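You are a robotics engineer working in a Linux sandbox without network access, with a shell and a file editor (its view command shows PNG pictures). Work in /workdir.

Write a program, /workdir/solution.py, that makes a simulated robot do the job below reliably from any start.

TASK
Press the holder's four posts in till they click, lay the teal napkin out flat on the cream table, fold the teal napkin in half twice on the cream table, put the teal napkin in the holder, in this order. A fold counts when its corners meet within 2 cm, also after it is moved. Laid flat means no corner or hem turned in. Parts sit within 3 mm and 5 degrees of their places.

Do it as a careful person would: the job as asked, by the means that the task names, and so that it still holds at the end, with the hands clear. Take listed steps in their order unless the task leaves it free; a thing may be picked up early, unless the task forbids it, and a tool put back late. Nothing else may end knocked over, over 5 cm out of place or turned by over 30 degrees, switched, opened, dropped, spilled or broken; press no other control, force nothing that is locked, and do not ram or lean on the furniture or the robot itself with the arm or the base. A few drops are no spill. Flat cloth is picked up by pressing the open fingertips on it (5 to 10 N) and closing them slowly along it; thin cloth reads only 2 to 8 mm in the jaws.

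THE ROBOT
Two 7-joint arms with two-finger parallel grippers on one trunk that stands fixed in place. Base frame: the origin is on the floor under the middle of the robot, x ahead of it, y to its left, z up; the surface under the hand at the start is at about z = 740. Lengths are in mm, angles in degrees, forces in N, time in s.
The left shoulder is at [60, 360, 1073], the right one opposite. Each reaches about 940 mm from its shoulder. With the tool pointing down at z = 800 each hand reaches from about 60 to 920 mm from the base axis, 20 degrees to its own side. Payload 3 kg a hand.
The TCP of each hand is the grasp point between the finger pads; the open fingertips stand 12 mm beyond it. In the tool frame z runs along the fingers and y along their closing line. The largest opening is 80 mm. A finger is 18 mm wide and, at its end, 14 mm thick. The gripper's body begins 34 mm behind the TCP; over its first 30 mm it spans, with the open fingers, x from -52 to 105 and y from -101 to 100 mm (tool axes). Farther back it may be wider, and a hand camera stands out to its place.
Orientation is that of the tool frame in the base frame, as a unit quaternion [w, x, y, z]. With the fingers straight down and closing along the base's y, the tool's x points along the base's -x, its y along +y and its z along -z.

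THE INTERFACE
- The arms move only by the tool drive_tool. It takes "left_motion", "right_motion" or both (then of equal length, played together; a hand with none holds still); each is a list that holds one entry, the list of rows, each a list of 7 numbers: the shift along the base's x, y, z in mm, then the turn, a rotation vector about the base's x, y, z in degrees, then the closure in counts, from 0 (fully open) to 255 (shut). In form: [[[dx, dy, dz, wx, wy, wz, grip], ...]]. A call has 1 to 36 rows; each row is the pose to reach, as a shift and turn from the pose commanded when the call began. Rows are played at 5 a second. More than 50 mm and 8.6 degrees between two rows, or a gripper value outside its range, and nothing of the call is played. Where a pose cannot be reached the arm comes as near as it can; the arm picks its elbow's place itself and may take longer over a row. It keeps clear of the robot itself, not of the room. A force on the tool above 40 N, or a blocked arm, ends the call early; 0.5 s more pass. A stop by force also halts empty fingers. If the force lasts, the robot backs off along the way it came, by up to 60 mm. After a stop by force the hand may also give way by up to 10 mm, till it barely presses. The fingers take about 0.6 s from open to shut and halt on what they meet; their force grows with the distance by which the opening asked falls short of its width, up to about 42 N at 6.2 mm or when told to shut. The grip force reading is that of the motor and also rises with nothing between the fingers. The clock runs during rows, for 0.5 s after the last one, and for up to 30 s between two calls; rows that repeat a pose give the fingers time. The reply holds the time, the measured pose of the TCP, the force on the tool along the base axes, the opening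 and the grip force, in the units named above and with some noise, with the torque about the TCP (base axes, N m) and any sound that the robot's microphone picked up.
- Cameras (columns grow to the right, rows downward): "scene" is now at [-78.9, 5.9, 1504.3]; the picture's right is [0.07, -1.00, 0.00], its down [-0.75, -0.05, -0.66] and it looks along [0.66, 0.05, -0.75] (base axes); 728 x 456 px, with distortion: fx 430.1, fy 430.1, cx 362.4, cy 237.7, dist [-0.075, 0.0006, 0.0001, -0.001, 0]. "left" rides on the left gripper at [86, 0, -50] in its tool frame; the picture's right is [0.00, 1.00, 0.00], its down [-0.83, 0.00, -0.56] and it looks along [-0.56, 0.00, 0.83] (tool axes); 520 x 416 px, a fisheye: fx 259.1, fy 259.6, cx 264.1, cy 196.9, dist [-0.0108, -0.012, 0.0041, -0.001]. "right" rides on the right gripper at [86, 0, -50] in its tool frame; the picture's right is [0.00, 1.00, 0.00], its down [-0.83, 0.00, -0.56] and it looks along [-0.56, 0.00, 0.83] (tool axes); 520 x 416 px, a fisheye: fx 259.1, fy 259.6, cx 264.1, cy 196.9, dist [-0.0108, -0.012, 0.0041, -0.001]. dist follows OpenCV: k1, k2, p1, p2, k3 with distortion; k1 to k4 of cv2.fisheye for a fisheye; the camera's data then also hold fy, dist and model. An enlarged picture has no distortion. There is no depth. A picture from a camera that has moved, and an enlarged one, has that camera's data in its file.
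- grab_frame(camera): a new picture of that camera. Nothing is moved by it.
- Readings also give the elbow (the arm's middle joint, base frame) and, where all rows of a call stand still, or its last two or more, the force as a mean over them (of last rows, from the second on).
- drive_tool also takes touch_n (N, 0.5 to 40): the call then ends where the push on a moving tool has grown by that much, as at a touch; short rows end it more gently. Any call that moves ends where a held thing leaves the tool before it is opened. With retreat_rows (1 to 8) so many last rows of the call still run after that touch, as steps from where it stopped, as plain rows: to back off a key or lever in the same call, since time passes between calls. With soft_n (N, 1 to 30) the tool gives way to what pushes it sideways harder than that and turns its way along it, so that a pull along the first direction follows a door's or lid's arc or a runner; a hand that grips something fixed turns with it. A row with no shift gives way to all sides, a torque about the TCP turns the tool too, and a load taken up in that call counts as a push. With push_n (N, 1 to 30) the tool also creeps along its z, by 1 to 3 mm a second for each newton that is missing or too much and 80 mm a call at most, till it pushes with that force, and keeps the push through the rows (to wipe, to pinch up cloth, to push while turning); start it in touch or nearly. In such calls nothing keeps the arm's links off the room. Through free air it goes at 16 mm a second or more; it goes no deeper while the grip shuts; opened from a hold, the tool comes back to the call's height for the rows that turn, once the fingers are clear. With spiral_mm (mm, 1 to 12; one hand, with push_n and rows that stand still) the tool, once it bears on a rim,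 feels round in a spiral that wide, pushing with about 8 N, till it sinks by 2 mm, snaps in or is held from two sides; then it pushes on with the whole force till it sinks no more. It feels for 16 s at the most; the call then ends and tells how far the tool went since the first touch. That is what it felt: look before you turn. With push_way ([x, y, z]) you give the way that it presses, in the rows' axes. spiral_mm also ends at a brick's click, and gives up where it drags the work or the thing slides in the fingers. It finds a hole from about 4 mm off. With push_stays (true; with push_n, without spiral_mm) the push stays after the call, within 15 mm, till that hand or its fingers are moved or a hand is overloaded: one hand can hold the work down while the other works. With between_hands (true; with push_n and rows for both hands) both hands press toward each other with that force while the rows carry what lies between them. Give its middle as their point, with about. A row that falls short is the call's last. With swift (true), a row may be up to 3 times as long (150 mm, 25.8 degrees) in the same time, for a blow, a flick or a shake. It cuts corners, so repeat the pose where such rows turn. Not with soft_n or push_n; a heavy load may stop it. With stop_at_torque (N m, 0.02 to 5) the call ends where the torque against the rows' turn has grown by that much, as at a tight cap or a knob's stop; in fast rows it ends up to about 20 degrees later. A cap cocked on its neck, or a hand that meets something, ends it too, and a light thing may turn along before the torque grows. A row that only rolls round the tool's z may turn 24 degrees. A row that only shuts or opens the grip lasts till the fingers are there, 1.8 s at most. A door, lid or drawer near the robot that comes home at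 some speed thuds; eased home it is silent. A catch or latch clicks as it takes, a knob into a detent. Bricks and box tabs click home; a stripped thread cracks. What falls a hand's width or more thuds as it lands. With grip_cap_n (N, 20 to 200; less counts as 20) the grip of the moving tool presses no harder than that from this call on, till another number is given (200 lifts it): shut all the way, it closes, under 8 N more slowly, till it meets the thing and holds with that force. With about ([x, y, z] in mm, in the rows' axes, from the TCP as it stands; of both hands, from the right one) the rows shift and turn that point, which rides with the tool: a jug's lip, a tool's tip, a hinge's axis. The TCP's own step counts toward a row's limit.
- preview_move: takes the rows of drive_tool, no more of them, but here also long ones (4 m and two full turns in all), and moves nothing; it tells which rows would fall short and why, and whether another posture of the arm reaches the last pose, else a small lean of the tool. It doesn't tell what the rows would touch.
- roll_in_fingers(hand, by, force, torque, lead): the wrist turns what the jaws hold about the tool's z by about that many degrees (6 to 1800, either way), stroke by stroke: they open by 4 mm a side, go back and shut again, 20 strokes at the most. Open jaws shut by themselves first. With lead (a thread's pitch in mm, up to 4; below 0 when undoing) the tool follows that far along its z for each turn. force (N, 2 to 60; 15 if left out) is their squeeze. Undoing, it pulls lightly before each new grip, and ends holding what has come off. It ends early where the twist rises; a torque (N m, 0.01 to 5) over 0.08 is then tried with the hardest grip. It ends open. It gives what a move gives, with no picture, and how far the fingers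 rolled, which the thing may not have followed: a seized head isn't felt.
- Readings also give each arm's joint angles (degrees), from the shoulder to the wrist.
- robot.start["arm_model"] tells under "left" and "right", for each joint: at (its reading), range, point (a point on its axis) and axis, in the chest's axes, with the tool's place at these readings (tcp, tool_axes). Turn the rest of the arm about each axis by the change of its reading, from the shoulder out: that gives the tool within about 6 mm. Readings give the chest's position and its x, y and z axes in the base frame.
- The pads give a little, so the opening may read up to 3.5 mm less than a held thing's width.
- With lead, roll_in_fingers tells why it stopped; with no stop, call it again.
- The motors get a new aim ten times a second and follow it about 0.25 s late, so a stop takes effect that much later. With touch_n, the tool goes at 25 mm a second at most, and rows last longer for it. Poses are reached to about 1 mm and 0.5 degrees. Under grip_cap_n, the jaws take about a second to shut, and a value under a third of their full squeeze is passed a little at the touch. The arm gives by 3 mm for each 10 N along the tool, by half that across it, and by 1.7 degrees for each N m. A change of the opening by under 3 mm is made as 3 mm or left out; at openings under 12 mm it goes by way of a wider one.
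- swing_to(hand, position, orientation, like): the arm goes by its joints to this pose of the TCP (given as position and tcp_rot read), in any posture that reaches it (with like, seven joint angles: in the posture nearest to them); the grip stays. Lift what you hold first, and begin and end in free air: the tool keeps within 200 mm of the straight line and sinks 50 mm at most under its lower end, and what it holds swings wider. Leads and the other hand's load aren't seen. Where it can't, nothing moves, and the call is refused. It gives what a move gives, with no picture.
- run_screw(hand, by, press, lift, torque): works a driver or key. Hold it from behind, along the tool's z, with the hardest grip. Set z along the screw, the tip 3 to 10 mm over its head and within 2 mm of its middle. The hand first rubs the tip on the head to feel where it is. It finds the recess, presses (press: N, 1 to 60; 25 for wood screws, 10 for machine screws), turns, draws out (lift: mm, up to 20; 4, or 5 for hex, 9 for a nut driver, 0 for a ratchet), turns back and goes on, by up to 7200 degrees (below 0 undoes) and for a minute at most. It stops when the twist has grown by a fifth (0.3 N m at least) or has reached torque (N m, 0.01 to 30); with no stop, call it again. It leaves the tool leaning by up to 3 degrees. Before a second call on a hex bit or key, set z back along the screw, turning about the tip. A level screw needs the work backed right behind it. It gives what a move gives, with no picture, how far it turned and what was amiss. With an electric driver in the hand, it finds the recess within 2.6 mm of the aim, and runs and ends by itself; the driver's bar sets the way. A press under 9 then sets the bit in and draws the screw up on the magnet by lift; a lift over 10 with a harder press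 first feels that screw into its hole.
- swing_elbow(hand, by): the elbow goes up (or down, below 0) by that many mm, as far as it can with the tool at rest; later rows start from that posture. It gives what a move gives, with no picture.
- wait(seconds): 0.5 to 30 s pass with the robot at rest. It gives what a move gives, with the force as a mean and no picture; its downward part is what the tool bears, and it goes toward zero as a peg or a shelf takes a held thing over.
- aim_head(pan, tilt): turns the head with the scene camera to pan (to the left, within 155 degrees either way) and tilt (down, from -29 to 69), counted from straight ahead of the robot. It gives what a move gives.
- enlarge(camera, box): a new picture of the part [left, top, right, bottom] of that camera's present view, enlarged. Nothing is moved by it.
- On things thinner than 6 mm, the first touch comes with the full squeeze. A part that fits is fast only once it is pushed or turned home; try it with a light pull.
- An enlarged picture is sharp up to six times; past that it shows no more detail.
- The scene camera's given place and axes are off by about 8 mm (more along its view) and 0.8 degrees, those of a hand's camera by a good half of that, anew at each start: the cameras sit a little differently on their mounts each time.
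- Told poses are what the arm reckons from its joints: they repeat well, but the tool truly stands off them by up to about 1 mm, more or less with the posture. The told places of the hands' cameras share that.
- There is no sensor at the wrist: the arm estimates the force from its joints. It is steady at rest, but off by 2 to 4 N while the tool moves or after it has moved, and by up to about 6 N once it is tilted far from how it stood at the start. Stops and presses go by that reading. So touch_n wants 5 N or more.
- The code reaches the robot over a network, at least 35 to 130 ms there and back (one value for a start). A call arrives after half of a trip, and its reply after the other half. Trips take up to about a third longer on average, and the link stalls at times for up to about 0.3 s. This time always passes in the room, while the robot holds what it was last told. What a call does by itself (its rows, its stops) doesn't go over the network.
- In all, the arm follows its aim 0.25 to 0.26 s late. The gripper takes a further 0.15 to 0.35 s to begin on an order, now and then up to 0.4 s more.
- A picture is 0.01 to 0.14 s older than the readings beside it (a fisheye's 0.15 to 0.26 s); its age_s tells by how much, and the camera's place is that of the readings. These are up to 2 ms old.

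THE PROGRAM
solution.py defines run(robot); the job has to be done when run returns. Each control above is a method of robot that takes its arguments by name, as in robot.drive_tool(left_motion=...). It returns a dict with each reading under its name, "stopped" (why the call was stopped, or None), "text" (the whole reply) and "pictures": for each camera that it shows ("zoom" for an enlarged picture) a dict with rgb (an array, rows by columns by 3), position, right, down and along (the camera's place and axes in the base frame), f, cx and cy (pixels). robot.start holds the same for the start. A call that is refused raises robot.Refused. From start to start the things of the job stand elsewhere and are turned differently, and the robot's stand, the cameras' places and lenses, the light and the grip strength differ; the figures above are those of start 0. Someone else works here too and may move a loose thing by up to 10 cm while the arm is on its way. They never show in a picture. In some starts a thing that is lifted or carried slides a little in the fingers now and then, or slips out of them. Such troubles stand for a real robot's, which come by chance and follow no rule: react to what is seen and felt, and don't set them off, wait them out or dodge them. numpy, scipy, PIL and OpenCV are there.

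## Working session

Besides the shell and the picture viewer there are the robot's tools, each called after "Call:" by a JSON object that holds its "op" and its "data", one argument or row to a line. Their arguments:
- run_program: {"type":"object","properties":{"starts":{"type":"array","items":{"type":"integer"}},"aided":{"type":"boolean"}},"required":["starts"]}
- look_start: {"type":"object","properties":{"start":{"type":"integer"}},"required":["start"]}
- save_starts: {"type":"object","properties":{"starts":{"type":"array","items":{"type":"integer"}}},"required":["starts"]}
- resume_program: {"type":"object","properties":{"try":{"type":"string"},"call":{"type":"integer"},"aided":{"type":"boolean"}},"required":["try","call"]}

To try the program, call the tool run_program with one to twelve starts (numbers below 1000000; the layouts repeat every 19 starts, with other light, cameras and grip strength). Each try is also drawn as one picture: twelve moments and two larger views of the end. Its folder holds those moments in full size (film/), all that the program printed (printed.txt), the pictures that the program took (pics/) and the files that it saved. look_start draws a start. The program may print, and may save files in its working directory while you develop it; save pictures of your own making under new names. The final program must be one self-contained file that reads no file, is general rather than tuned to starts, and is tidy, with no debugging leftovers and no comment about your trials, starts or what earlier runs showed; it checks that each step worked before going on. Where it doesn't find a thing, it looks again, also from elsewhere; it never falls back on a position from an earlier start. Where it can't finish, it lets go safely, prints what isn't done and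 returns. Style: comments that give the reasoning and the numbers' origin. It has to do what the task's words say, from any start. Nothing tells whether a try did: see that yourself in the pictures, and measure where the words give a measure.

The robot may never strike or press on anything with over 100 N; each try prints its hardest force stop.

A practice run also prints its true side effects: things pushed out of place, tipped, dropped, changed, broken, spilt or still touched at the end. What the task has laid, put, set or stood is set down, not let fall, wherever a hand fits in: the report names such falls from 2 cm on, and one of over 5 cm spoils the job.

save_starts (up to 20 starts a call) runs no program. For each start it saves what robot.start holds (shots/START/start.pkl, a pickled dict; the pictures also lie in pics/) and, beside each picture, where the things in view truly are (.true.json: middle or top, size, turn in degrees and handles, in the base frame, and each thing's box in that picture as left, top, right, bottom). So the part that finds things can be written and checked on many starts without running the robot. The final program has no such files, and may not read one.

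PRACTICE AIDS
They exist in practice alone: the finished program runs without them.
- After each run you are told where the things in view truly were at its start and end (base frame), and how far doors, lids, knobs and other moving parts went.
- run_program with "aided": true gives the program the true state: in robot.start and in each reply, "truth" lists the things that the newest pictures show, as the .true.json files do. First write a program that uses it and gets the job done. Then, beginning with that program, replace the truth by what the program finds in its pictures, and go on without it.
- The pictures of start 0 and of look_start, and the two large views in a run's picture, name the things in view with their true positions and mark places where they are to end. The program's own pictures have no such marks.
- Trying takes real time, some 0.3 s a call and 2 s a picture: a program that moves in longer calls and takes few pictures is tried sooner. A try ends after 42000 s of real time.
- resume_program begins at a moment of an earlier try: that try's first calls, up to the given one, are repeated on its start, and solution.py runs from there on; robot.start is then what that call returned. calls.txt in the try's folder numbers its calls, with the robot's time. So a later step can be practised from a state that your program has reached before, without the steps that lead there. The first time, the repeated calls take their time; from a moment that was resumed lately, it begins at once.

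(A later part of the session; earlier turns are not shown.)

View /workdir/v/a.png

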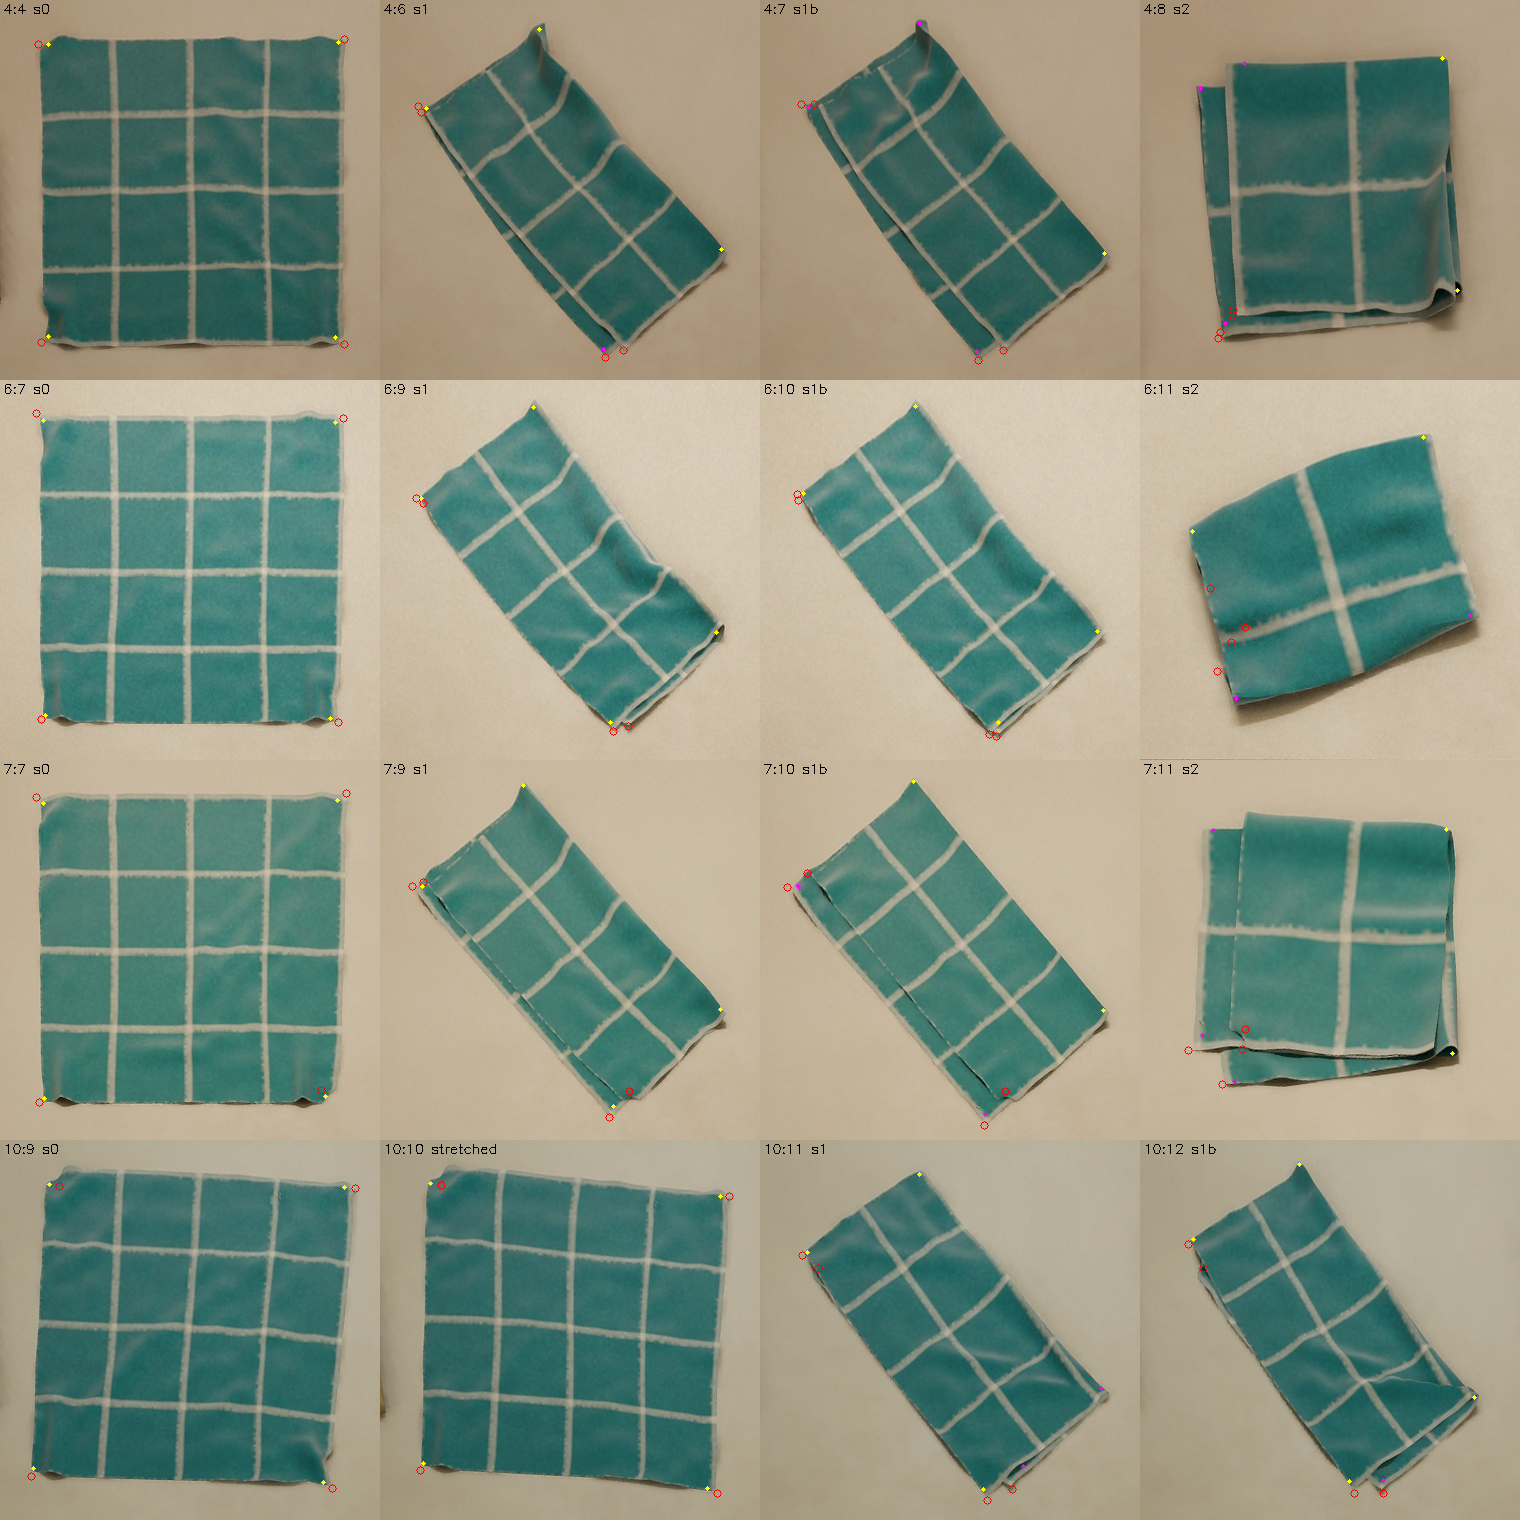

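```bash
cd /workdir && ls -la src/*.py notes* 2>/dev/null | awk '{print $5,$8,$9}' | tr '\n' ';'; echo; cat src/z3.py | head -80; for r in 021 022 023 024 025 026 027 028 029 030 031 032; do echo "-- $r $(grep -c . runs/${r}_start9/log.txt) $(sed -n '/^def run(robot)/,$p' runs/${r}_start9/solution.py | tail -8 | tr -s ' ' | tr '\n' ';' | cut -c1-260)"; done
```

```text
15412 22:38 src/a_core.py;16590 20:12 src/b_vision.py;3461 11:47 src/base0.py;789 16:00 src/build.py;14404 20:12 src/c_room.py;20666 15:59 src/d_posts.py;1582 13:42 src/dev.py;7757 22:38 src/e_shape.py;11496 22:38 src/f_cloth.py;18096 22:38 src/g_napkin.py;672 20:22 src/h_main.py;583 11:40 src/layouts.py;1537 11:50 src/sheet.py;1450 11:54 src/x1.py;2147 11:56 src/x2.py;490 13:40 src/x3.py;1317 14:24 src/x4.py;0 20:22 src/z0.py;765 14:28 src/z1.py;1105 19:58 src/z10.py;1278 19:56 src/z11.py;635 19:41 src/z12.py;192 20:07 src/z13.py;249 20:17 src/z14.py;2012 22:39 src/z15.py;5392 14:58 src/z2.py;4132 16:00 src/z3.py;3283 16:16 src/z4.py;4224 16:31 src/z5.py;3403 17:12 src/z6.py;2901 17:20 src/z6h.py;3491 17:20 src/z7.py;199 18:21 src/z8.py;1377 17:57 src/z9.py;2174 22:39 src/zdev.py;
def see(room,tag):
    room.park()
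    v=room.look_closely(placed(rectangle(620,640),(room.x0,room.y0,0)))
    chart=Chart(room.table,np.array([345.,495.]),1.5)
    o=Outline(v,room.cream['scene'],chart,np.ones(chart.shape,bool))
    keep(room,tag,v)
    log('SEE',tag,'area',round(o.area/1000,1),devtruth(room.rig,'teal napkin'),'t',room.rig.now['time_s'])
    return o,nap(room.rig)
def zone(room):
    low=placed(rectangle(270,270),room.holder)[:,1].max(); high=placed(rectangle(*BLOCK_SIZE),room.block)[:,1].min()
    room.y0=min(low+270,max((low+high)/2,high-225)); room.near=room.table[0]-345
    room.far=min(60+math.sqrt(765**2-(room.y0-160+360)**2),780); room.x0=room.far-150
def pair_poses(hands,tips,inset=30):
    tips=sorted(tips,key=lambda t:-t[0][1]); best=None
    for order in (tips,tips[::-1]):
        line=angle_of(order[0][0]-order[1][0])
        if not -10<wrap(line-90)+90<190: continue
        opts=[]
        for h,t in zip(HANDS,order):
            d=wrap(t[1]-(line if h=='left' else line+180)); swing=wrap(90-line)+(d-45*SIDE[h]*-1)
            opts.append([(c,p,p.yaw+swing) for c,p in hands.stances(h,t[0]-inset*heading(t[1]),t[1]) if all(reaches(h,Pose([x,hands.room.y0+SIDE[h]*160,900],p.yaw+swing)) for x in (400,700))][:8])
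        for a in opts[0]:
            for b in opts[1]:
                if (best is None or a[0]+b[0]<best[0]) and hands.apart([a[1],b[1]]): best=(a[0]+b[0],{'left':a[1],'right':b[1]},{'left':a[2],'right':b[2]})
    return best
def pinch1(rig,h,pose,jaws,push=7,rows=7):
    rig.go({h:pose.moved(22*UP)},speed=150,opening=jaws)
    rig.go({h:pose.moved(6*UP)},speed=40)
    rig.set_jaws([h],jaws,rest=3,push_n=push,push_way=STRAIGHT_DOWN)
    z,f=rig.pose(h).p[2],rig.force(h)[2]
    rig.set_jaws([h],0.0,rows=rows,rest=2,push_n=push,push_way=STRAIGHT_DOWN)
    z2,f2,w=rig.pose(h).p[2],rig.force(h)[2],rig.width(h)
    rig.go({h:rig.pose(h).moved(15*UP)},speed=60)
    log(' pinch',h,pose,'jaws',jaws,'push',push,'z',z,f,z2,f2,'w',w,rig.width(h))
    return rig.width(h)>0.9
def spread(room,hands,poses,yaws):
    rig=room.rig
    hands.hover(poses)
    for h,p in poses.items():
        if not any(pinch1(rig,h,p,j) for j in (45,55,65)): hands.let_go(HANDS); return
        rig.look(h)
    gap=dist(poses['left'].p,poses['right'].p)
    def both(x,z,g): return {h:Pose([x,room.y0+SIDE[h]*g/2,z],yaws[h]) for h in HANDS}
    xs=max(room.near-30,330); xh=max(room.near+90,450)
    up={h:rig.pose(h).at_height(950) for h in HANDS}
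    rig.follow({h:[up[h],both(xh,HANG_Z,gap-10)[h]] for h in HANDS},rest=2)
    for _ in range(12):
        rig.wait(0.5); f=[rig.force(h)[1] for h in HANDS]; gap=dist(rig.pose('left').p,rig.pose('right').p)
        log('  stretch',round(gap),f,[rig.width(h) for h in HANDS])
        if f[1]-f[0]>6 or gap>340: break
        rig.go(both(xh,HANG_Z,gap+10),speed=50)
    gap-=6
    rig.go(both(xh,HANG_Z,gap),speed=60); rig.look('scene'); [rig.look(h) for h in HANDS]; log(' hang',devtruth(rig,'teal napkin'))
    way=[both(xs,HANG_Z-20,gap),both(xs+30,TOUCH_Z+330,gap),both(room.far-70,TOUCH_Z+45,gap),both(room.far,TOUCH_Z+6,gap)]
    rig.go(way[0],speed=100,rest=3)
    rig.follow({h:[w[h] for w in way[1:]] for h in HANDS},speed=130,rest=1)
    log('  laid',[rig.pose(h) for h in HANDS],[rig.width(h) for h in HANDS],[rig.force(h) for h in HANDS]); [rig.look(h) for h in HANDS]
    hands.let_go(HANDS)
def run(robot):
    room=Room(robot); hands=Hands(room); restore(room); zone(room)
    for r in range(3):
        o,n=see(room,f'round{r}')
        if n['lies_open']>0.97: break
        tips=o.tips(); C=np.array(n['own_corners'])
        match={k:t for k in range(4) for t in tips if dist(t[0],C[k,:2])<18 and C[k,2]<760 and not any(dist(C[j],C[k])<35 for j in range(4) if j!=k)}
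        best=None
        for k in range(4):
            if k in match and (k+1)%4 in match:
                p=pair_poses(hands,[match[k],match[(k+1)%4]])
                if p and (best is None or p[0]<best[0]): best=p
        log(' choice',list(match),best)
        if best is None: break
        spread(room,hands,best[1],best[2])
    else: see(room,'last')
-- 021 7  o,n=see(room,'fold1'); box=cv2.minAreaRect(o.points.astype(np.float32)); c=np.array(box[0]); w=min(box[1]); u=heading(box[2] if box[1][0]<box[1][1] else box[2]+90); u=u*np.sign(u[1]); log(box); if crease_pinch(room,hands,c+u*(w/2-8),c-u*(w/2-8)):; lay_fold(ro
-- 022 45  m=c+s*left_of(u); crease_pinch(room,hands,m+u*(w/2-inset),m-u*(w/2-inset),jaws,push); rig.look('right'); rig.go({h:rig.pose(h).at_height(755) for h in HANDS},speed=60); rig.set_jaws(HANDS,jaws,rows=5); rig.go({h:rig.pose(h).at_height(800) for h in HANDS}); se
-- 023 5 def run(robot):; room=Room(robot); restore(room); n=Napkin(room); n.find_lane(); log('lane',n.lane,n.near); o=n.see('flat'); n.fold_first(o); n.see('fold1');;;STATE=b'gASVOwMAAAAAAAB9lCiMBW1vdW50lH2UKIwFc2NlbmWUjBZudW1weS5fY29yZS5tdWx0aWFycmF5lIwMX3JlY29uc3Ryd
-- 024 4  d=unit(N[0]+N[1]-F[0]-F[1]); if rake(n,F[0],F[1],d):; rig.look('left'); over(n,dict.fromkeys(HANDS,d*(372-92)),135); n.see('fold1');;;STATE=b'gASVOwMAAAAAAAB9lCiMBW1vdW50lH2UKIwFc2NlbmWUjBZudW1weS5fY29yZS5tdWx0aWFycmF5lIwMX3JlY29uc3RydWN0lJOUjAVudW1weZSMB25kY
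-- 025 3  room=Room(robot); restore(room); n=Napkin(room); n.find_lane(); rig=room.rig; if rake(n,{'left':np.array([486.,260])},np.array([0,-1.])):; rig.look('left'); over(n,np.array([-3,-278.]),135,z0=8); n.see('fold2');;;STATE=b'gASVOwMAAAAAAAB9lCiMBW1vdW50lH2UKIwFc2
-- 026 4  room=Room(robot); restore(room); n=Napkin(room); n.find_lane(); rig=room.rig; if rake(n,{'left':np.array([412.,261]),'right':np.array([555.,259])},np.array([0,-1.])):; rig.look('left'); over(n,np.array([-3,-278.]),135,z0=8); n.see('fold2');;;STATE=b'gASVOwMAA
-- 027 23 def run(robot):; room=Room(robot); restore(room); rig=room.rig; t=rig.now['text']; log(t[:t.find('truth')][:1500]);;;STATE=b'gASVOwMAAAAAAAB9lCiMBW1vdW50lH2UKIwFc2NlbmWUjBZudW1weS5fY29yZS5tdWx0aWFycmF5lIwMX3JlY29uc3RydWN0lJOUjAVudW1weZSMB25kYXJyYXmUk5RLAIWUQwF
-- 028 26  return {'left':Pose([xn,y,z],0,li(L)),'right':Pose([xn+150,y,z],180,li(R))}; a=both(0,1000); way=[{h:rig.pose(h).blend(a[h],t) for h in HANDS} for t in (.33,.67,1)]+[both(0,754),both(.2,840),both(.5,890),both(.8,840),both(1,762)]; r,dt=pv(rig,way); if first: 
-- 029 24  return {'left':Pose([xn,y,z],0,li(L)),'right':Pose([xn+150,y,z],180,li(R))}; a=both(0,1000); way=[{h:rig.pose(h).blend(a[h],t) for h in HANDS} for t in (1,)]+[both(0,754),both(.2,840),both(.5,890),both(.8,840),both(1,762)]; r,dt=pv(rig,way); if first: log(lis
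-- 030 14 def run(robot):; room=Room(robot); restore(room); n=Napkin(room); n.find_lane(); log('lane',n.lane,n.near); o=n.see('flat'); n.fold_first(o); o=n.see('fold1'); n.fold_second(o); n.see('fold2');;;STATE=b'gASVOwMAAAAAAAB9lCiMBW1vdW50lH2UKIwFc2NlbmWUjBZudW1weS5fY
-- 031 6  C=corners(rig)[:,:2]; s=sorted(C,key=lambda c:-c[1]); a,b=(s[0]+s[1])/2,(s[2]+s[3])/2; u=unit(a-b); b=a-368*u; crease(n,{'left':Pinch(a-9*u+(OFF,0),angle_of(u),J1),'right':Pinch(b+9*u+(OFF,0),angle_of(u),J1)},np.array([580.,n.lane-5]),-45.); o=n.see('fold1');
-- 032 27  if (J,o) in((68,4),(78,8)): rig.look('left'); rig.look('scene'); rig.go({h:p.moved(6*UP) for h,p in poses.items()},speed=60); H.press(5); H.work_jaws({h:min(J+6,80) for h in HANDS},{h:np.zeros(2) for h in HANDS},6,push_n=5,push_way=STRAIGHT_DOWN); H.shift(45*
```

```bash
cd /workdir && for r in 020 021 024 025 026 030 031 033 035 036 037 038 039 040 041; do echo "-- $r"; grep "SEE\|pinch\|hang" runs/${r}_start9/log.txt | tail -7 | sed 's/np.float64//g; s/array//g; s/  */ /g; s/ lean \[[^]]*\]//g' | cut -c1-190; done; sed -n '/^def rake/,/^def run/p' runs/024_start9/solution.py
```

```text
-- 020
 pinch 5 44 0 7 z [(754.0), (753.8)] [(3.0), (8.4)] w [2.0, 1.8] [(-1.0), (0.8)]
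SEE round2 area 117.2 [([[470, 279, 742], [461, -90, 741], [756, -92, 746], [740, 248, 744]], 0.86, 765.0)] t 752.5
 pinch 5 44 0 7 z [(753.8), (753.9)] [(1.6), (5.8)] w [1.8, 2.0] [(-2.1), (-0.9)]
 hang <[ 839.9 -55.5 1140.2] yaw -1> [([[853, 220, 1117], [854, -62, 1116], [885, -113, 830], [901, 234, 820]], 0.11, 1156.0)]
SEE flat area 130.4 [([[397, 253, 743], [396, -95, 741], [761, -115, 741], [765, 258, 741]], 0.97, 754.0)] t 782.9
 pinch 5 44 0 7 z [(753.9), (754.1)] [(7.6), (3.4)] w [2.0, 2.0] [(-0.5), (0.2)]
SEE last area 56.4 [([[397, 265, 742], [397, -106, 741], [419, -86, 750], [441, 209, 742]], 0.43, 780.0)] t 814.8
-- 021
 pinch {'left': <[581. 248.5 752. ] yaw -90>, 'right': <[578.5 -98. 752. ] yaw 90>} {'left': <[582.4 248. 754. ] yaw -90>, 'right': <[577.8 -97.9 755.7] yaw 90>} [(9.4), (0.4)] w [2.0, 2.0]
 hang [<[337.5 93. 959.1] yaw -45>, <[ 582.6 -153.1 958.1] yaw 135>] [([[334, 103, 776], [586, -158, 777], [600, -145, 775], [350, 113, 778]], 0.09, 961.0)]
SEE fold1 area 66.8 [([[388, 155, 741], [643, -109, 743], [650, -107, 742], [439, 165, 741]], 0.51, 756.0)] t 821.1
 pinch {'left': <[650.1 145.5 752. ] yaw -135>, 'right': <[525.8 23. 752. ] yaw 45>} {'left': <[650.4 144.6 754.1] yaw -135>, 'right': <[526. 23.1 754.8] yaw 45>} [(1.6), (1.0)] w [1.3, 2.0]
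 hang [<[410.8 157.6 959.2] yaw -90>, <[409.8 -17.2 958.8] yaw 90>] [([[409, -15, 761], [411, -31, 791], [519, 125, 741], [418, 133, 741]], 0.12, 959.0)]
SEE fold2 area 42.0 [([[483, -37, 742], [512, -40, 741], [538, 124, 742], [473, 152, 741]], 0.32, 796.0)] t 861.3
-- 024
SEE flat (([586.7, 68.7, -0.9]), 376, 372, (0.961), [C[761 242], C[410 240], C[405 -92], C[ 761 -108]]) [([[397, 253, 743], [396, -95, 741], [761, -115, 741], [765, 258, 741]], 0.97, 754.0)]
 pinch <[743.9 246.4 752. ] yaw -91> <[ 740.1 -102.6 752. ] yaw 89> z [753.9 753.8] F [6.8 6.8] w [9.0, 2.1] t 797.2
SEE fold1 (([488.4, 69.7, 89.4]), 376, 195, (0.918), [C[575 249], C[409 248], C[ 400 -104], C[ 560 -112]]) [([[397, 261, 742], [391, -108, 742], [379, -86, 754], [400, 261, 754]], 0.48, 758.
-- 025
 pinch <[486. 239. 752.] yaw 0> z [753.6] F [5.5] w [2.8] t 824.9
SEE fold2 (([488. , -18.9, -2.2]), 205, 192, (0.904), [t[583 -22], C[582 64], C[398 66], t[ 401 -104], t[ 567 -111]]) [([[450, -15, 751], [391, -108, 742], [386, -97, 760], [451, -49, 797]],
-- 026
 pinch <[412. 240. 753.9] yaw 0> <[555. 238. 752.] yaw 180> z [755.9 754.1] F [8.2 6.5] w [2.0, 3.1] t 835.2
SEE fold2 (([489.8, 0.2, 88.3]), 228, 205, (0.787), [t[587 62], t[520 108], t[395 68], C[ 405 -106], C[ 566 -109]]) [([[539, 105, 741], [394, -108, 743], [385, -88, 758], [398, 67, 766]], 0.
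-- 030
SEE flat (([586.7, 68.7, -0.9]), 376, 372, (0.961), [C[761 242], C[410 240], C[405 -92], C[ 761 -108]]) [([[397, 253, 743], [396, -95, 741], [761, -115, 741], [765, 258, 741]], 0.97, 754.0)]
 pinch <[755.9 242.6 752. ] yaw -91> <[ 752.1 -105.9 752. ] yaw 89> z [753.6 753.8] F [8. 9.7] w [2.0, 1.8] t 795.5
SEE fold1 (([498.8, 72. , 90. ]), 382, 206, (0.947), [C[594 257], t[406 245], t[402 -98], C[ 588 -112]]) [([[393, 259, 745], [391, -101, 741], [413, -105, 750], [431, 259, 763]], 0.52, 763.0
 pinch <[406.5 -98.9 752. ] yaw -0> <[556.5 -97.4 754.2] yaw 180> z [753.8 755.8] F [9.9 7.4] w [2.1, 2.2] t 827.5
SEE fold2 (([502.6, 192. , 3.4]), 201, 186, (0.888), [t[592 265], t[433 275], t[405 243], C[418 103], C[602 118]]) [([[394, 259, 742], [406, 238, 751], [422, 280, 741], [418, 260, 742]], 0.2
-- 031
 pinch <[585.9 246.5 752. ] yaw -90> <[ 583.5 -103.5 753.9] yaw 90> z [753.8 755.9] F [6. 6.2] w [2.2, 8.4] t 797.2
 hang [([[559, 390, 794], [292, 136, 774], [297, 113, 790], [560, 363, 794]], 0.12, 966.0)]
SEE fold1 (([588.4, 80.1, 42.9]), 383, 200, (0.923), [C[781 136], C[671 261], t[402 28], t[ 525 -107]]) [([[671, 280, 743], [392, 34, 741], [397, 5, 743], [665, 269, 741]], 0.52, 757.0)] t 8
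 pinch <[542.1 135.3 752. ] yaw -47> <[642.8 26.8 752. ] yaw 133> z [754.3 754.1] F [11.8 8.7] w [2.9, 2.5] t 841.4
 hang [([[372, 253, 792], [349, 251, 795], [364, 218, 774], [367, 207, 772]], 0.06, 972.0)]
SEE fold2 (([619.3, 152.5, 1.2]), 214, 199, (0.911), [C[711 247], t[545 242], t[516 200], t[534 70], t[597 58], t[648 58], C[717 77]]) [([[551, 261, 741], [527, 250, 741], [508, 217, 743], [
-- 033
 pinch <[580.9 235.5 752. ] yaw -90> <[578.8 -65. 752. ] yaw 90> z [753.8 753.8] F [6.6 7.9] w [2.0, 1.8] t 802.6
 hang side [ 174.4 -189. -193.3 170.9] z [774. 777. 775. 777.] [2.0, 1.8]
SEE fold1 (([573.7, 72.8, 44. ]), 376, 196, (0.938), [C[643 254], C[383 10], C[ 512 -113], C[764 130]]) [([[641, 273, 745], [378, 15, 744], [375, 12, 743], [642, 270, 742]], 0.51, 753.0)] t 
 pinch <[520.1 131. 752. ] yaw -46> <[620.2 27.5 752. ] yaw 134> z [754.2 754.1] F [10.6 11.6] w [2.0, 2.5] t 841.1
 hang side [ 70. 82. 1. -24.] z [778. 777. 741. 741.] [2.0, 2.5]
SEE fold2 (([600.9, 122.8, -85.3]), 223, 221, (0.802), [C[693 236], t[512 217], t[495 121], t[521 52], t[572 13], t[709 66]]) [([[521, 223, 741], [505, 228, 744], [481, 131, 752], [499, 104,
-- 035
 pinch <[520.2 131. 752. ] yaw -46> <[620.6 27.9 752. ] yaw 134> z [754.4 754.1] F [9.1 8.3] w [3.2, 2.9] t 841.4
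 hang side [92. 90. 94. 88.] z [793. 793. 790. 789.] [3.2, 2.9]
SEE fold2 (([623.2, 150.7, -4.2]), 200, 190, (0.958), [C[719 233], C[540 241], C[527 71], C[706 62]]) [([[538, 254, 741], [534, 251, 745], [532, 254, 744], [533, 251, 741]], 0.26, 757.0)] t 
-- 036
 pinch <[523. 133.8 752. ] yaw -46> <[617.7 25.1 752. ] yaw 134> z [754.4 754. ] F [ 9.4 10.3] w [3.4, 2.9] t 840.3
 hang side [91. 88. 92. 87.] z [791. 790. 789. 788.] [3.4, 2.9]
SEE fold2 (([617.3, 146.5, 0.5]), 201, 189, (0.964), [C[708 234], C[527 229], C[526 60], C[706 59]]) [([[526, 244, 741], [520, 240, 745], [520, 244, 744], [520, 240, 741]], 0.26, 755.0)] t 8
-- 037
SEE fold2 (([573.7, 72.8, 44.1]), 376, 196, (0.938), [C[643 254], C[383 11], C[ 513 -113], C[764 132]]) [([[641, 273, 745], [378, 15, 744], [375, 12, 743], [642, 270, 742]], 0.51, 753.0)] t 
-- 038
-- 039
SEE square [622. 152. -4.] 190 183 fill 0.948 area 33 C 4 | open 0.26 top 757 hems 6 4 4 6 diag 7 4 z [741 745 744 741] t 905
 pinch <[684.7 220.7 752. ] yaw -94> <[685.9 78.6 752. ] yaw 86> off [ 0.8 -0.2 3.3] [ 1. -0.1 2.8] F [9.5 7.7] w [11.3, 9.7] t 919.2
 hang [11.2, 9.7] | open 0.06 top 1004 hems 35 27 4 5 diag 9 30 z [820 847 825 823] <[489.2 -69.4 994.7] yaw -94> <[ 491. -211.7 994.9] yaw 86>
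SEE loaded [ 590. -134. 0.] 192 178 fill 0.939 area 32 C 4 | open 0.25 top 778 hems 12 19 5 7 diag 9 18 z [759 765 763 759] t 942
-- 040
SEE square [622. 151. -5.] 191 183 fill 0.947 area 33 C 4 | open 0.26 top 757 hems 6 4 4 6 diag 7 4 z [741 745 744 741] t 906
 pinch <[697.7 218.9 752. ] yaw -95> <[693.7 76.8 753.6] yaw 85> off [ 1.5 -0.4 3.1] [0.9 0. 2.3] F [8. 8.5] w [3.1, 2.5] t 919.6
 hang [2.9, 2.5] | open 0.06 top 1001 hems 23 18 8 8 diag 14 19 z [816 832 815 815]
SEE loaded [ 584. -141. 2.] 197 187 fill 0.923 area 34 C 4 | open 0.26 top 776 hems 9 17 12 8 diag 19 9 z [759 763 759 759] t 943
SEE end [ 622. -215. -6.] 198 186 fill 0.929 area 34 C 4 | open 0.26 top 776 hems 9 16 11 8 diag 19 9 z [759 762 759 759] t 964
-- 041
SEE square [622. 151. -5.] 191 183 fill 0.947 area 33 C 4 | open 0.26 top 757 hems 6 4 4 6 diag 7 4 z [741 745 744 741] t 906
 pinch <[697.7 218.9 752. ] yaw -95> <[693.2 76.8 753.6] yaw 85> off [ 0.2 -0.2 3.2] [0.3 0.3 2.2] F [9.5 9. ] w [3.1, 3.6] t 919.0
 hang [3.1, 3.6] | open 0.06 top 1006 hems 24 14 18 9 diag 19 20 z [821 841 839 822]
SEE loaded [ 606. -135. -1.] 184 184 fill 0.946 area 32 C 4 | open 0.27 top 773 hems 10 13 17 5 diag 13 14 z [759 762 763 759] t 948
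def rake(n,a,b,inward,jaws=50,beyond=4,side=12,push=7):
    u=unit(a-b)
    pinches={h:Pinch(c-SIDE[h]*u*side+inward*(jaws/2-beyond),angle_of(u),jaws,inward,push=push) for h,c in zip(HANDS,(a,b))}
    plan=n.hands.plan(pinches,lambda hold:[1])
    n.hands.hover(pinches,plan[1]); return n.hands.pinch(plan[1])
def over(n,travel,height,fwd=25,jaws=30):
    P=n.hands.poses(); way=[]; d=unit(travel['left'])
    for s,z in ((.06,.22),(.2,.62),(.38,.95),(.55,1),(.75,.72),(.92,.3),(1,0.03)):
        way.append({h:Pose(at(p.p[:2]+s*travel[h],TOUCH_Z+4+z*height),p.yaw) for h,p in P.items()})
    n.hands.carry(way,110); n.rig.look('left'); log(' end',n.hands.poses(),devtruth(n.rig,'teal napkin'))
    n.hands.work_jaws(dict.fromkeys(HANDS,jaws),dict.fromkeys(HANDS,d*jaws/2),5); n.rig.look('left')
    n.hands.shift(at(d*fwd,2),speed=50); n.rig.look('left')
    n.hands.shift(at(d*5,50),speed=80)
def run(robot):
```

```bash
cd /workdir && cat > /tmp/pale.py <<'E'
import sys,pickle,cv2,numpy as np
sys.path.insert(0,'/workdir/src')
from dev import load_mod
m=load_mod(); out=[]
for run,i in (('2',10),('3',9),('4',4),('5',9),('6',7),('7',7),('10',9),('4',8)):
    D=[d for d in pickle.load(open(f'runs/043_start{run}/seen.pkl','rb')) if d['camera']=='scene']; d=D[i]
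    v=m.View(d['picture'],d['mount']); o=m.Outline(v,d['cream'],d['table'])
    ch=m.Chart(o.box[:2],215.,430/379); t=v.sample(ch.grid(742),m.tints(v,d['cream'],1.0))
    whole=ch.mask(o.points); teal=t[...,0]<0.3*np.median(t[whole][:,0])
    dist=m.ndimage.distance_transform_edt(~whole)*ch.step
    ring=(dist>16)&(dist<30)&m.seen(v,ch.grid(742))
    inner=m.ndimage.binary_erosion(whole&~teal,iterations=2)
    print(run,'table',np.round(np.median(t[ring],0),3).tolist(),'sd',np.round(t[ring].std(0),3).tolist(),'pale',np.round(np.median(t[inner],0),3).tolist(),'teal',np.round(np.median(t[whole],0),2).tolist(), v.size)
    b=(t[...,0]+t[...,1]); b=b-np.median(b[ring])
    out.append(np.clip(128+b*900,0,255).astype(np.uint8)[:380,:380])
cv2.imwrite('v/a.png',np.vstack([np.hstack(out[:4]),np.hstack(out[4:])]))
E
sed -i 's/^np.set_printoptions(precision=1/np.set_printoptions(precision=1/' src/a_core.py; python /tmp/pale.py
```

```text
2 table [-0.006000000052154064, -0.012000000104308128, 0.041999999433755875] sd [0.004999999888241291, 0.007000000216066837, 0.024000000208616257] pale [-0.1080000028014183, -0.039000000804662704, -0.13199999928474426] teal [-0.8799999952316284, -0.10999999940395355, -0.49000000953674316] [728 453]
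3 table [0.009999999776482582, 0.02199999988079071, -0.02500000037252903] sd [0.012000000104308128, 0.026000000536441803, 0.04800000041723251] pale [-0.09700000286102295, -0.014999999664723873, -0.17900000512599945] teal [-0.8299999833106995, -0.09000000357627869, -0.5899999737739563] [728 453]
4 table [0.0010000000474974513, -0.0020000000949949026, 0.0560000017285347] sd [0.014000000432133675, 0.02500000037252903, 0.05700000002980232] pale [-0.12099999934434891, -0.06700000166893005, -0.11699999868869781] teal [-0.8799999952316284, -0.1599999964237213, -0.5600000023841858] [728 453]
5 table [-0.0, -0.003000000026077032, 0.0020000000949949026] sd [0.00800000037997961, 0.014999999664723873, 0.041999999433755875] pale [-0.0949999988079071, -0.029999999329447746, -0.11800000071525574] teal [-0.8199999928474426, -0.09000000357627869, -0.4699999988079071] [728 453]
6 table [0.0010000000474974513, 0.0, 0.028999999165534973] sd [0.012000000104308128, 0.017999999225139618, 0.04600000008940697] pale [-0.09600000083446503, -0.03200000151991844, -0.0989999994635582] teal [-0.8299999833106995, -0.10000000149011612, -0.4699999988079071] [728 453]
7 table [-0.0020000000949949026, -0.007000000216066837, 0.02199999988079071] sd [0.008999999612569809, 0.014999999664723873, 0.03200000151991844] pale [-0.08900000154972076, -0.027000000700354576, -0.10100000351667404] teal [-0.7699999809265137, -0.07000000029802322, -0.46000000834465027] [728 453]
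10 table [-0.0, -0.004000000189989805, 0.06800000369548798] sd [0.013000000268220901, 0.026000000536441803, 0.06199999898672104] pale [-0.13199999928474426, -0.0689999982714653, -0.10000000149011612] teal [-0.9900000095367432, -0.1599999964237213, -0.5199999809265137] [728 453]
4 table [-0.004000000189989805, -0.006000000052154064, 0.07000000029802322] sd [0.013000000268220901, 0.02199999988079071, 0.05999999865889549] pale [-0.10300000011920929, -0.05900000035762787, -0.13899999856948853] teal [-0.9200000166893005, -0.1599999964237213, -0.6000000238418579] [728 453]
```

View /workdir/v/a.png

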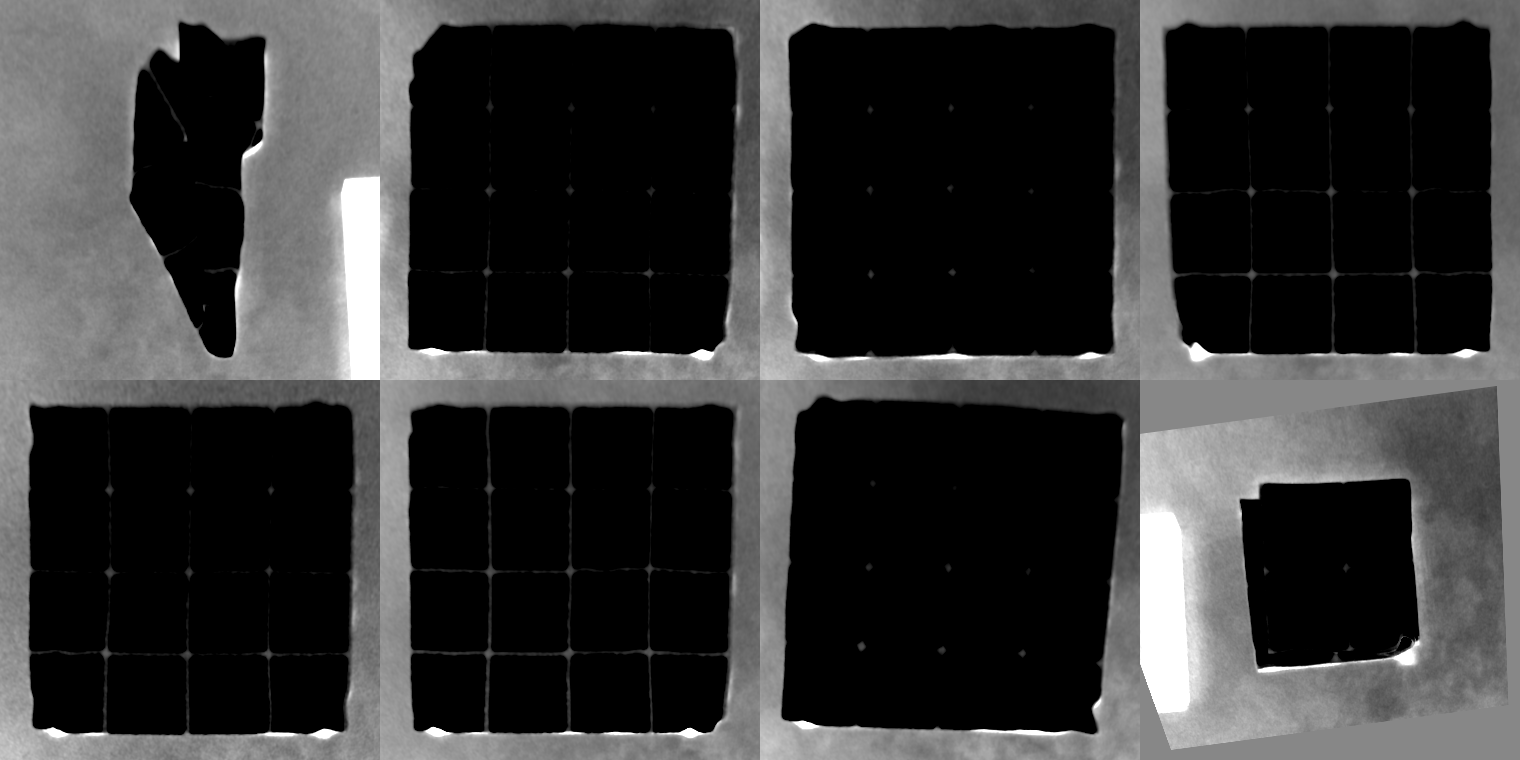

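```bash
cd /workdir && cat > /tmp/pale2.py <<'E'
import sys,pickle,cv2,numpy as np,glob
sys.path.insert(0,'/workdir/src')
from dev import load_mod
m=load_mod(); out=[]; rows=[]
for f in sorted(glob.glob('runs/043_start*/seen.pkl')):
  for i,d in enumerate(d for d in pickle.load(open(f,'rb')) if d['camera']=='scene'):
    if not d['truth'] or d['truth']['lies_open']<0.955: continue
    v=m.View(d['picture'],d['mount']); o=m.Outline(v,d['cream'],d['table'])
    ch=m.Chart(o.box[:2],225.,0.75); g=ch.grid(742); t=v.sample(g,m.tints(v,d['cream'],1.0))[...,0]
    whole=ch.mask(o.points); dist=m.ndimage.distance_transform_edt(~whole)*ch.step
    ring=(dist>16)&(dist<30)&m.seen(v,g)
    mask=(t-np.median(t[ring])<-0.035)&(dist<16)
    C=np.array(d['truth']['own_corners'])
    rgb=np.clip(255*(v.sample(g)[...,::-1]/255.)**.7,0,255).astype(np.uint8)
    cs=cv2.findContours(mask.astype(np.uint8),cv2.RETR_EXTERNAL,cv2.CHAIN_APPROX_NONE)[0]
    cv2.drawContours(rgb,cs,-1,(255,0,255),1)
    tiles=[]
    for c in m.placed(m.rectangle(372,372),(*o.box[:2],m.wrap(o.box[2],90))):
        k=np.argmin(np.linalg.norm(C[:,:2]-c,axis=1)); p=v.on_level(v.project(C[k:k+1]),742)[0]
        cv2.circle(rgb,tuple(int(x) for x in ch.cells(p)),3,(0,0,255),1)
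        x,y=ch.cells(c+0.09*(o.box[:2]-c)).astype(int); tiles.append(rgb[max(y-47,0):,max(x-47,0):][:94,:94])
    im=np.vstack([np.hstack([tiles[2],tiles[1]]),np.hstack([tiles[3],tiles[0]])]); im=cv2.copyMakeBorder(im,0,2,0,2,0)
    cv2.putText(im,f"{f.split('start')[1].split('/')[0]}:{i} {d['truth']['lies_open']}",(55,98),0,.45,(0,255,255),1); out.append(im)
while len(out)%8: out.append(out[0]*0)
cv2.imwrite('v/a.png',np.vstack([np.hstack(out[k:k+8]) for k in range(0,len(out),8)])); print(len(out)); print({k:v for k,v in d['truth'].items()})
E
python /tmp/pale2.py
```

```text
24
{'name': 'teal napkin', 'centre': [450.0, 154.0, 750.0], 'corners': [[459.0, 45.0, 752.0], [526.0, 58.0, 751.0], [487.0, 244.0, 741.0], [348.0, 212.0, 742.0]], 'top_z': 787.0, 'own_corners': [[436.0, 256.0, 741.0], [383.0, 214.0, 754.0], [425.0, 194.0, 741.0], [413.0, 237.0, 741.0]], 'lies_open': 0.19}
```

View /workdir/v/a.png

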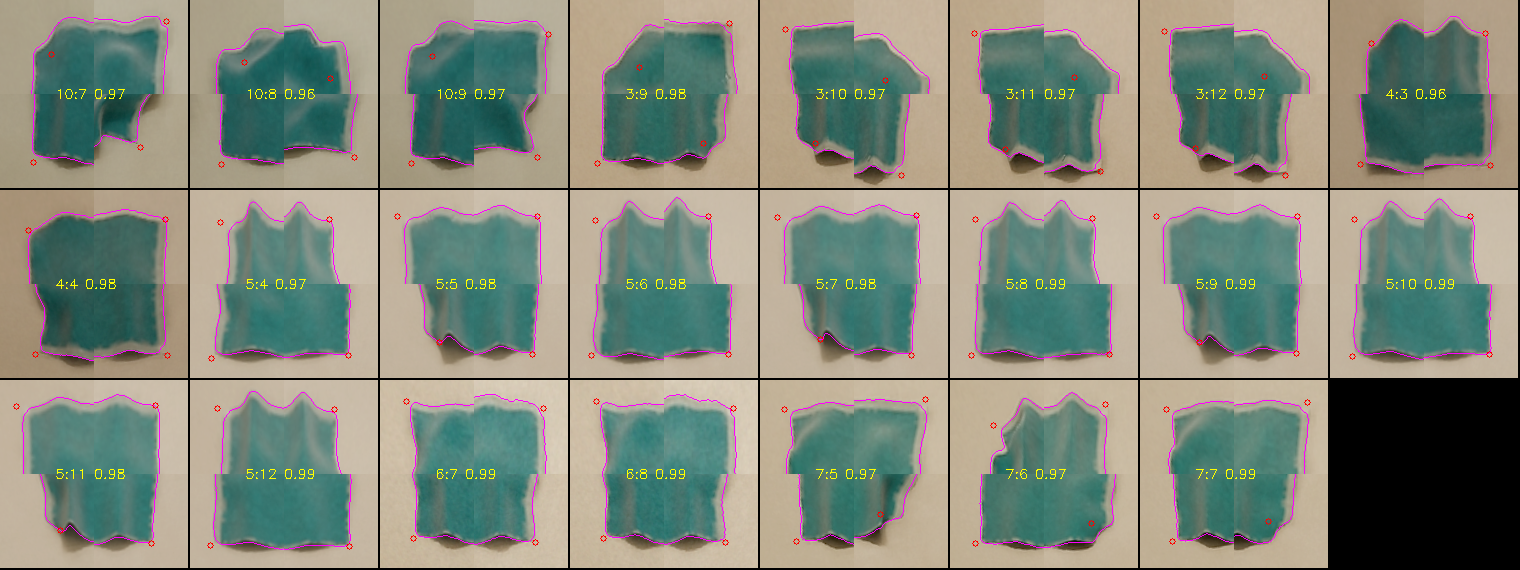

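```bash
cd /workdir && for s in 7 10 3; do echo == $s; sed -n '/^lane/,/^FLAT/p' runs/043_start$s/log.txt | grep "SEE\|hang\|move\|pinch" | sed 's/np.float64//g; s/array//g; s/  */ /g; s/SEE s0.*fill [0-9.]* area [0-9]*/SEE/; s/pinch.* w \[/pinch w [/; s/ t [0-9.]*$//; s/.left.: //; s/.right.: //' | awk '/^ move/{printf "%s",$0; next} /pinch/{printf "%s\n",$0; next} {print}' | cut -c1-120 | sed -n '7,31p'; done
```

```text
== 7
 pinch w [2.0]
 stop: stopped in row 4 (right hand): the force on the tool changed by as much as was asked; the commanded pose now l {<
 hang 288 [2.2, 2.0] | open 0.17 top 1111 hems 246 336 307 307 diag 402 439 z [1060 819 778 1082]
SEE C 1 | open 0.92 top 761 hems 312 333 346 337 diag 478 460 z [745 741 741 741]
 move tips -1 {([488, 298]), ([516, 4])} pinch w [1.8, 2.0]
 stop: stopped in row 5 (right hand): the force on the tool changed by as much as was asked; the commanded pose now l {<
 hang 291 [1.8, 2.0] | open 0.13 top 1114 hems 299 321 321 353 diag 461 454 z [ 794 1090 1080 759]
SEE C 3 | open 0.95 top 759 hems 310 335 355 360 diag 501 458 z [748 741 741 742]
 move hem 1 {([710, 325]), ([710, 31])} pinch w [2.2, 2.2]
 stop: stopped in row 9 (left hand): the force on the tool changed by as much as was asked; the commanded pose now li {<
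 hang 282 [2.2, 2.2] | open 0.17 top 1108 hems 299 347 314 307 diag 465 430 z [1087 789 775 1084]
SEE C 2 | open 0.95 top 754 hems 349 350 353 350 diag 511 481 z [743 741 741 741]
 move hem -1 {([449, 346]), ([451, 43])} pinch w [2.0, 2.2]
 stop: stopped in row 8 (left hand): the force on the tool changed by as much as was asked; the commanded pose now li {<
 hang 281 [2.0, 2.2] | open 0.11 top 1126 hems 297 286 291 351 diag 438 426 z [ 793 1087 1087 797]
SEE C 3 | open 0.97 top 756 hems 355 331 366 373 diag 521 485 z [744 741 741 742]
 move hem 1 {([745, 326]), ([736, 18])} pinch w [2.2, 2.0]
 stop: stopped in row 7 (left hand): the force on the tool changed by as much as was asked; the commanded pose now li {<
 hang 282 [2.2, 2.0] | open 0.16 top 1111 hems 294 347 310 304 diag 459 427 z [1082 788 777 1083]
SEE C 3 | open 0.97 top 756 hems 355 355 357 352 diag 519 483 z [744 741 741 741]
 move hem -1 {([442, 351]), ([433, 53])} pinch w [2.3, 2.0]
 stop: stopped in row 6 (right hand): the force on the tool changed by as much as was asked; the commanded pose now l {<
 hang 265 [2.3, 2.0] | open 0.1 top 1126 hems 296 271 291 352 diag 440 412 z [ 796 1086 1086 796]
SEE C 4 | open 0.99 top 752 hems 356 340 366 373 diag 523 491 z [743 741 741 742]
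== 10
 hang 340 [2.0, 2.2] | open 0.17 top 1119 hems 251 309 263 294 diag 346 82 z [1075 866 1091 867]
SEE C 1 | open 0.47 top 768 hems 291 341 303 285 diag 345 39 z [741 741 741 741]
 move tips -1 {([568, 60]), ([785, -89])} pinch w [2.0, 2.2]
 stop: stopped in row 5 (left hand): the force on the tool changed by as much as was asked; the commanded pose now li {<
 hang 256 [2.0, 2.0] | open 0.17 top 1127 hems 257 259 294 276 diag 347 39 z [1065 1080 829 1116]
SEE C 0 | open 0.49 top 776 hems 270 343 310 275 diag 405 35 z [741 741 741 748]
 move tips 1 {([699, 164]), ([414, -42])} pinch w [2.5, 2.0]
 hang 357 [2.5, 2.0] | open 0.14 top 1133 hems 266 342 301 299 diag 412 54 z [1095 875 1095 877]
SEE C 0 | open 0.46 top 777 hems 260 330 282 281 diag 418 52 z [741 741 741 749]
 move tips -1 {([777, 249]), ([589, 36])} pinch w [2.0, 2.0]
 stop: stopped in row 5 (right hand): the force on the tool changed by as much as was asked; the commanded pose now l {<
 hang 278 [2.0, 2.0] | open 0.14 top 1123 hems 290 302 246 360 diag 425 422 z [ 796 1085 1076 833]
SEE C 4 | open 0.92 top 757 hems 347 331 350 365 diag 497 488 z [751 741 741 741]
 move hem 1 {([711, 242]), ([724, -54])} pinch w [2.0, 2.2]
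 stop: stopped in row 7 (left hand): the force on the tool changed by as much as was asked; the commanded pose now li {<
 hang 274 [2.0, 2.0] | open 0.12 top 1114 hems 303 343 296 284 diag 434 430 z [1078 780 784 1076]
SEE C 2 | open 0.95 top 756 hems 346 359 350 344 diag 506 484 z [747 741 741 741]
 move hem -1 {([443, 230]), ([449, -66])} pinch w [2.0, 2.0]
 stop: stopped in row 7 (right hand): the force on the tool changed by as much as was asked; the commanded pose now l {<
 hang 268 [2.0, 2.0] | open 0.11 top 1123 hems 293 278 281 340 diag 436 405 z [ 794 1083 1083 802]
SEE C 2 | open 0.97 top 760 hems 357 349 350 353 diag 519 476 z [747 741 741 741]
 move tips 1 {([735, 215]), ([733, -86])} pinch w [2.0, 1.5]
 stop: stopped in row 4 (right hand): the force on the tool changed by as much as was asked; the commanded pose now l {<
 hang 301 [2.0, 1.5] | open 0.13 top 1115 hems 308 360 298 321 diag 463 447 z [1083 776 798 1093]
SEE C 3 | open 0.96 top 754 hems 327 368 346 334 diag 484 488 z [741 741 741 741]
== 3
 pinch w [1.9]
 stop: stopped in row 4 (right hand): the force on the tool changed by as much as was asked; the commanded pose now l {<
 hang 289 [1.9, 1.9] | open 0.15 top 1108 hems 271 361 287 289 diag 432 421 z [1073 803 800 1081]
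SEE C 2 | open 0.89 top 767 hems 309 352 328 289 diag 459 442 z [741 741 741 741]
 move hem -1 {([485, 246]), ([500, -46])} pinch w [1.9, 2.0]
 stop: stopped in row 8 (left hand): the force on the tool changed by as much as was asked; the commanded pose now li {<
 hang 268 [1.9, 2.0] | open 0.1 top 1127 hems 289 270 277 330 diag 431 390 z [ 804 1087 1086 809]
SEE C 2 | open 0.95 top 760 hems 342 316 343 333 diag 513 427 z [742 744 741 741]
 move tips 1 {([736, 251]), ([730, -36])} pinch w [2.1, 0.0]
 pinch w [1.8]
 stop: stopped in row 4 (right hand): the force on the tool changed by as much as was asked; the commanded pose now l {<
 hang 284 [2.1, 1.9] | open 0.13 top 1107 hems 275 348 314 318 diag 448 440 z [1068 793 777 1090]
SEE C 2 | open 0.9 top 765 hems 309 366 329 320 diag 474 461 z [741 741 741 741]
 move hem -1 {([465, 243]), ([512, -60])} pinch w [1.9, 2.0]
 stop: stopped in row 7 (right hand): the force on the tool changed by as much as was asked; the commanded pose now l {<
 hang 276 [1.9, 2.0] | open 0.11 top 1126 hems 287 280 277 343 diag 431 407 z [ 801 1085 1087 811]
SEE C 2 | open 0.93 top 761 hems 341 259 334 334 diag 475 420 z [741 741 741 741]
 move tips 1 {([717, 253]), ([717, -43])} pinch w [1.6, 0.0]
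 pinch w [8.2]
 stop: stopped in row 5 (right hand): the force on the tool changed by as much as was asked; the commanded pose now l {<
 hang 299 [1.6, 8.2] | open 0.12 top 1114 hems 270 331 310 301 diag 441 415 z [1067 797 767 1074]
SEE C 2 | open 0.93 top 768 hems 282 340 338 306 diag 455 438 z [741 741 741 741]
 move hem -1 {([465, 242]), ([497, -51])} pinch w [2.0, 2.0]
 stop: stopped in row 7 (right hand): the force on the tool changed by as much as was asked; the commanded pose now l {<
 hang 268 [2.0, 2.0] | open 0.13 top 1128 hems 291 270 271 345 diag 431 398 z [ 817 1100 1086 815]
```

```bash
cd /workdir && python /tmp/top.py 6 255 043_start7:2..7 043_start10:4..9 043_start3:1..12 043_start2:4..9
```

```text
(no output)
```

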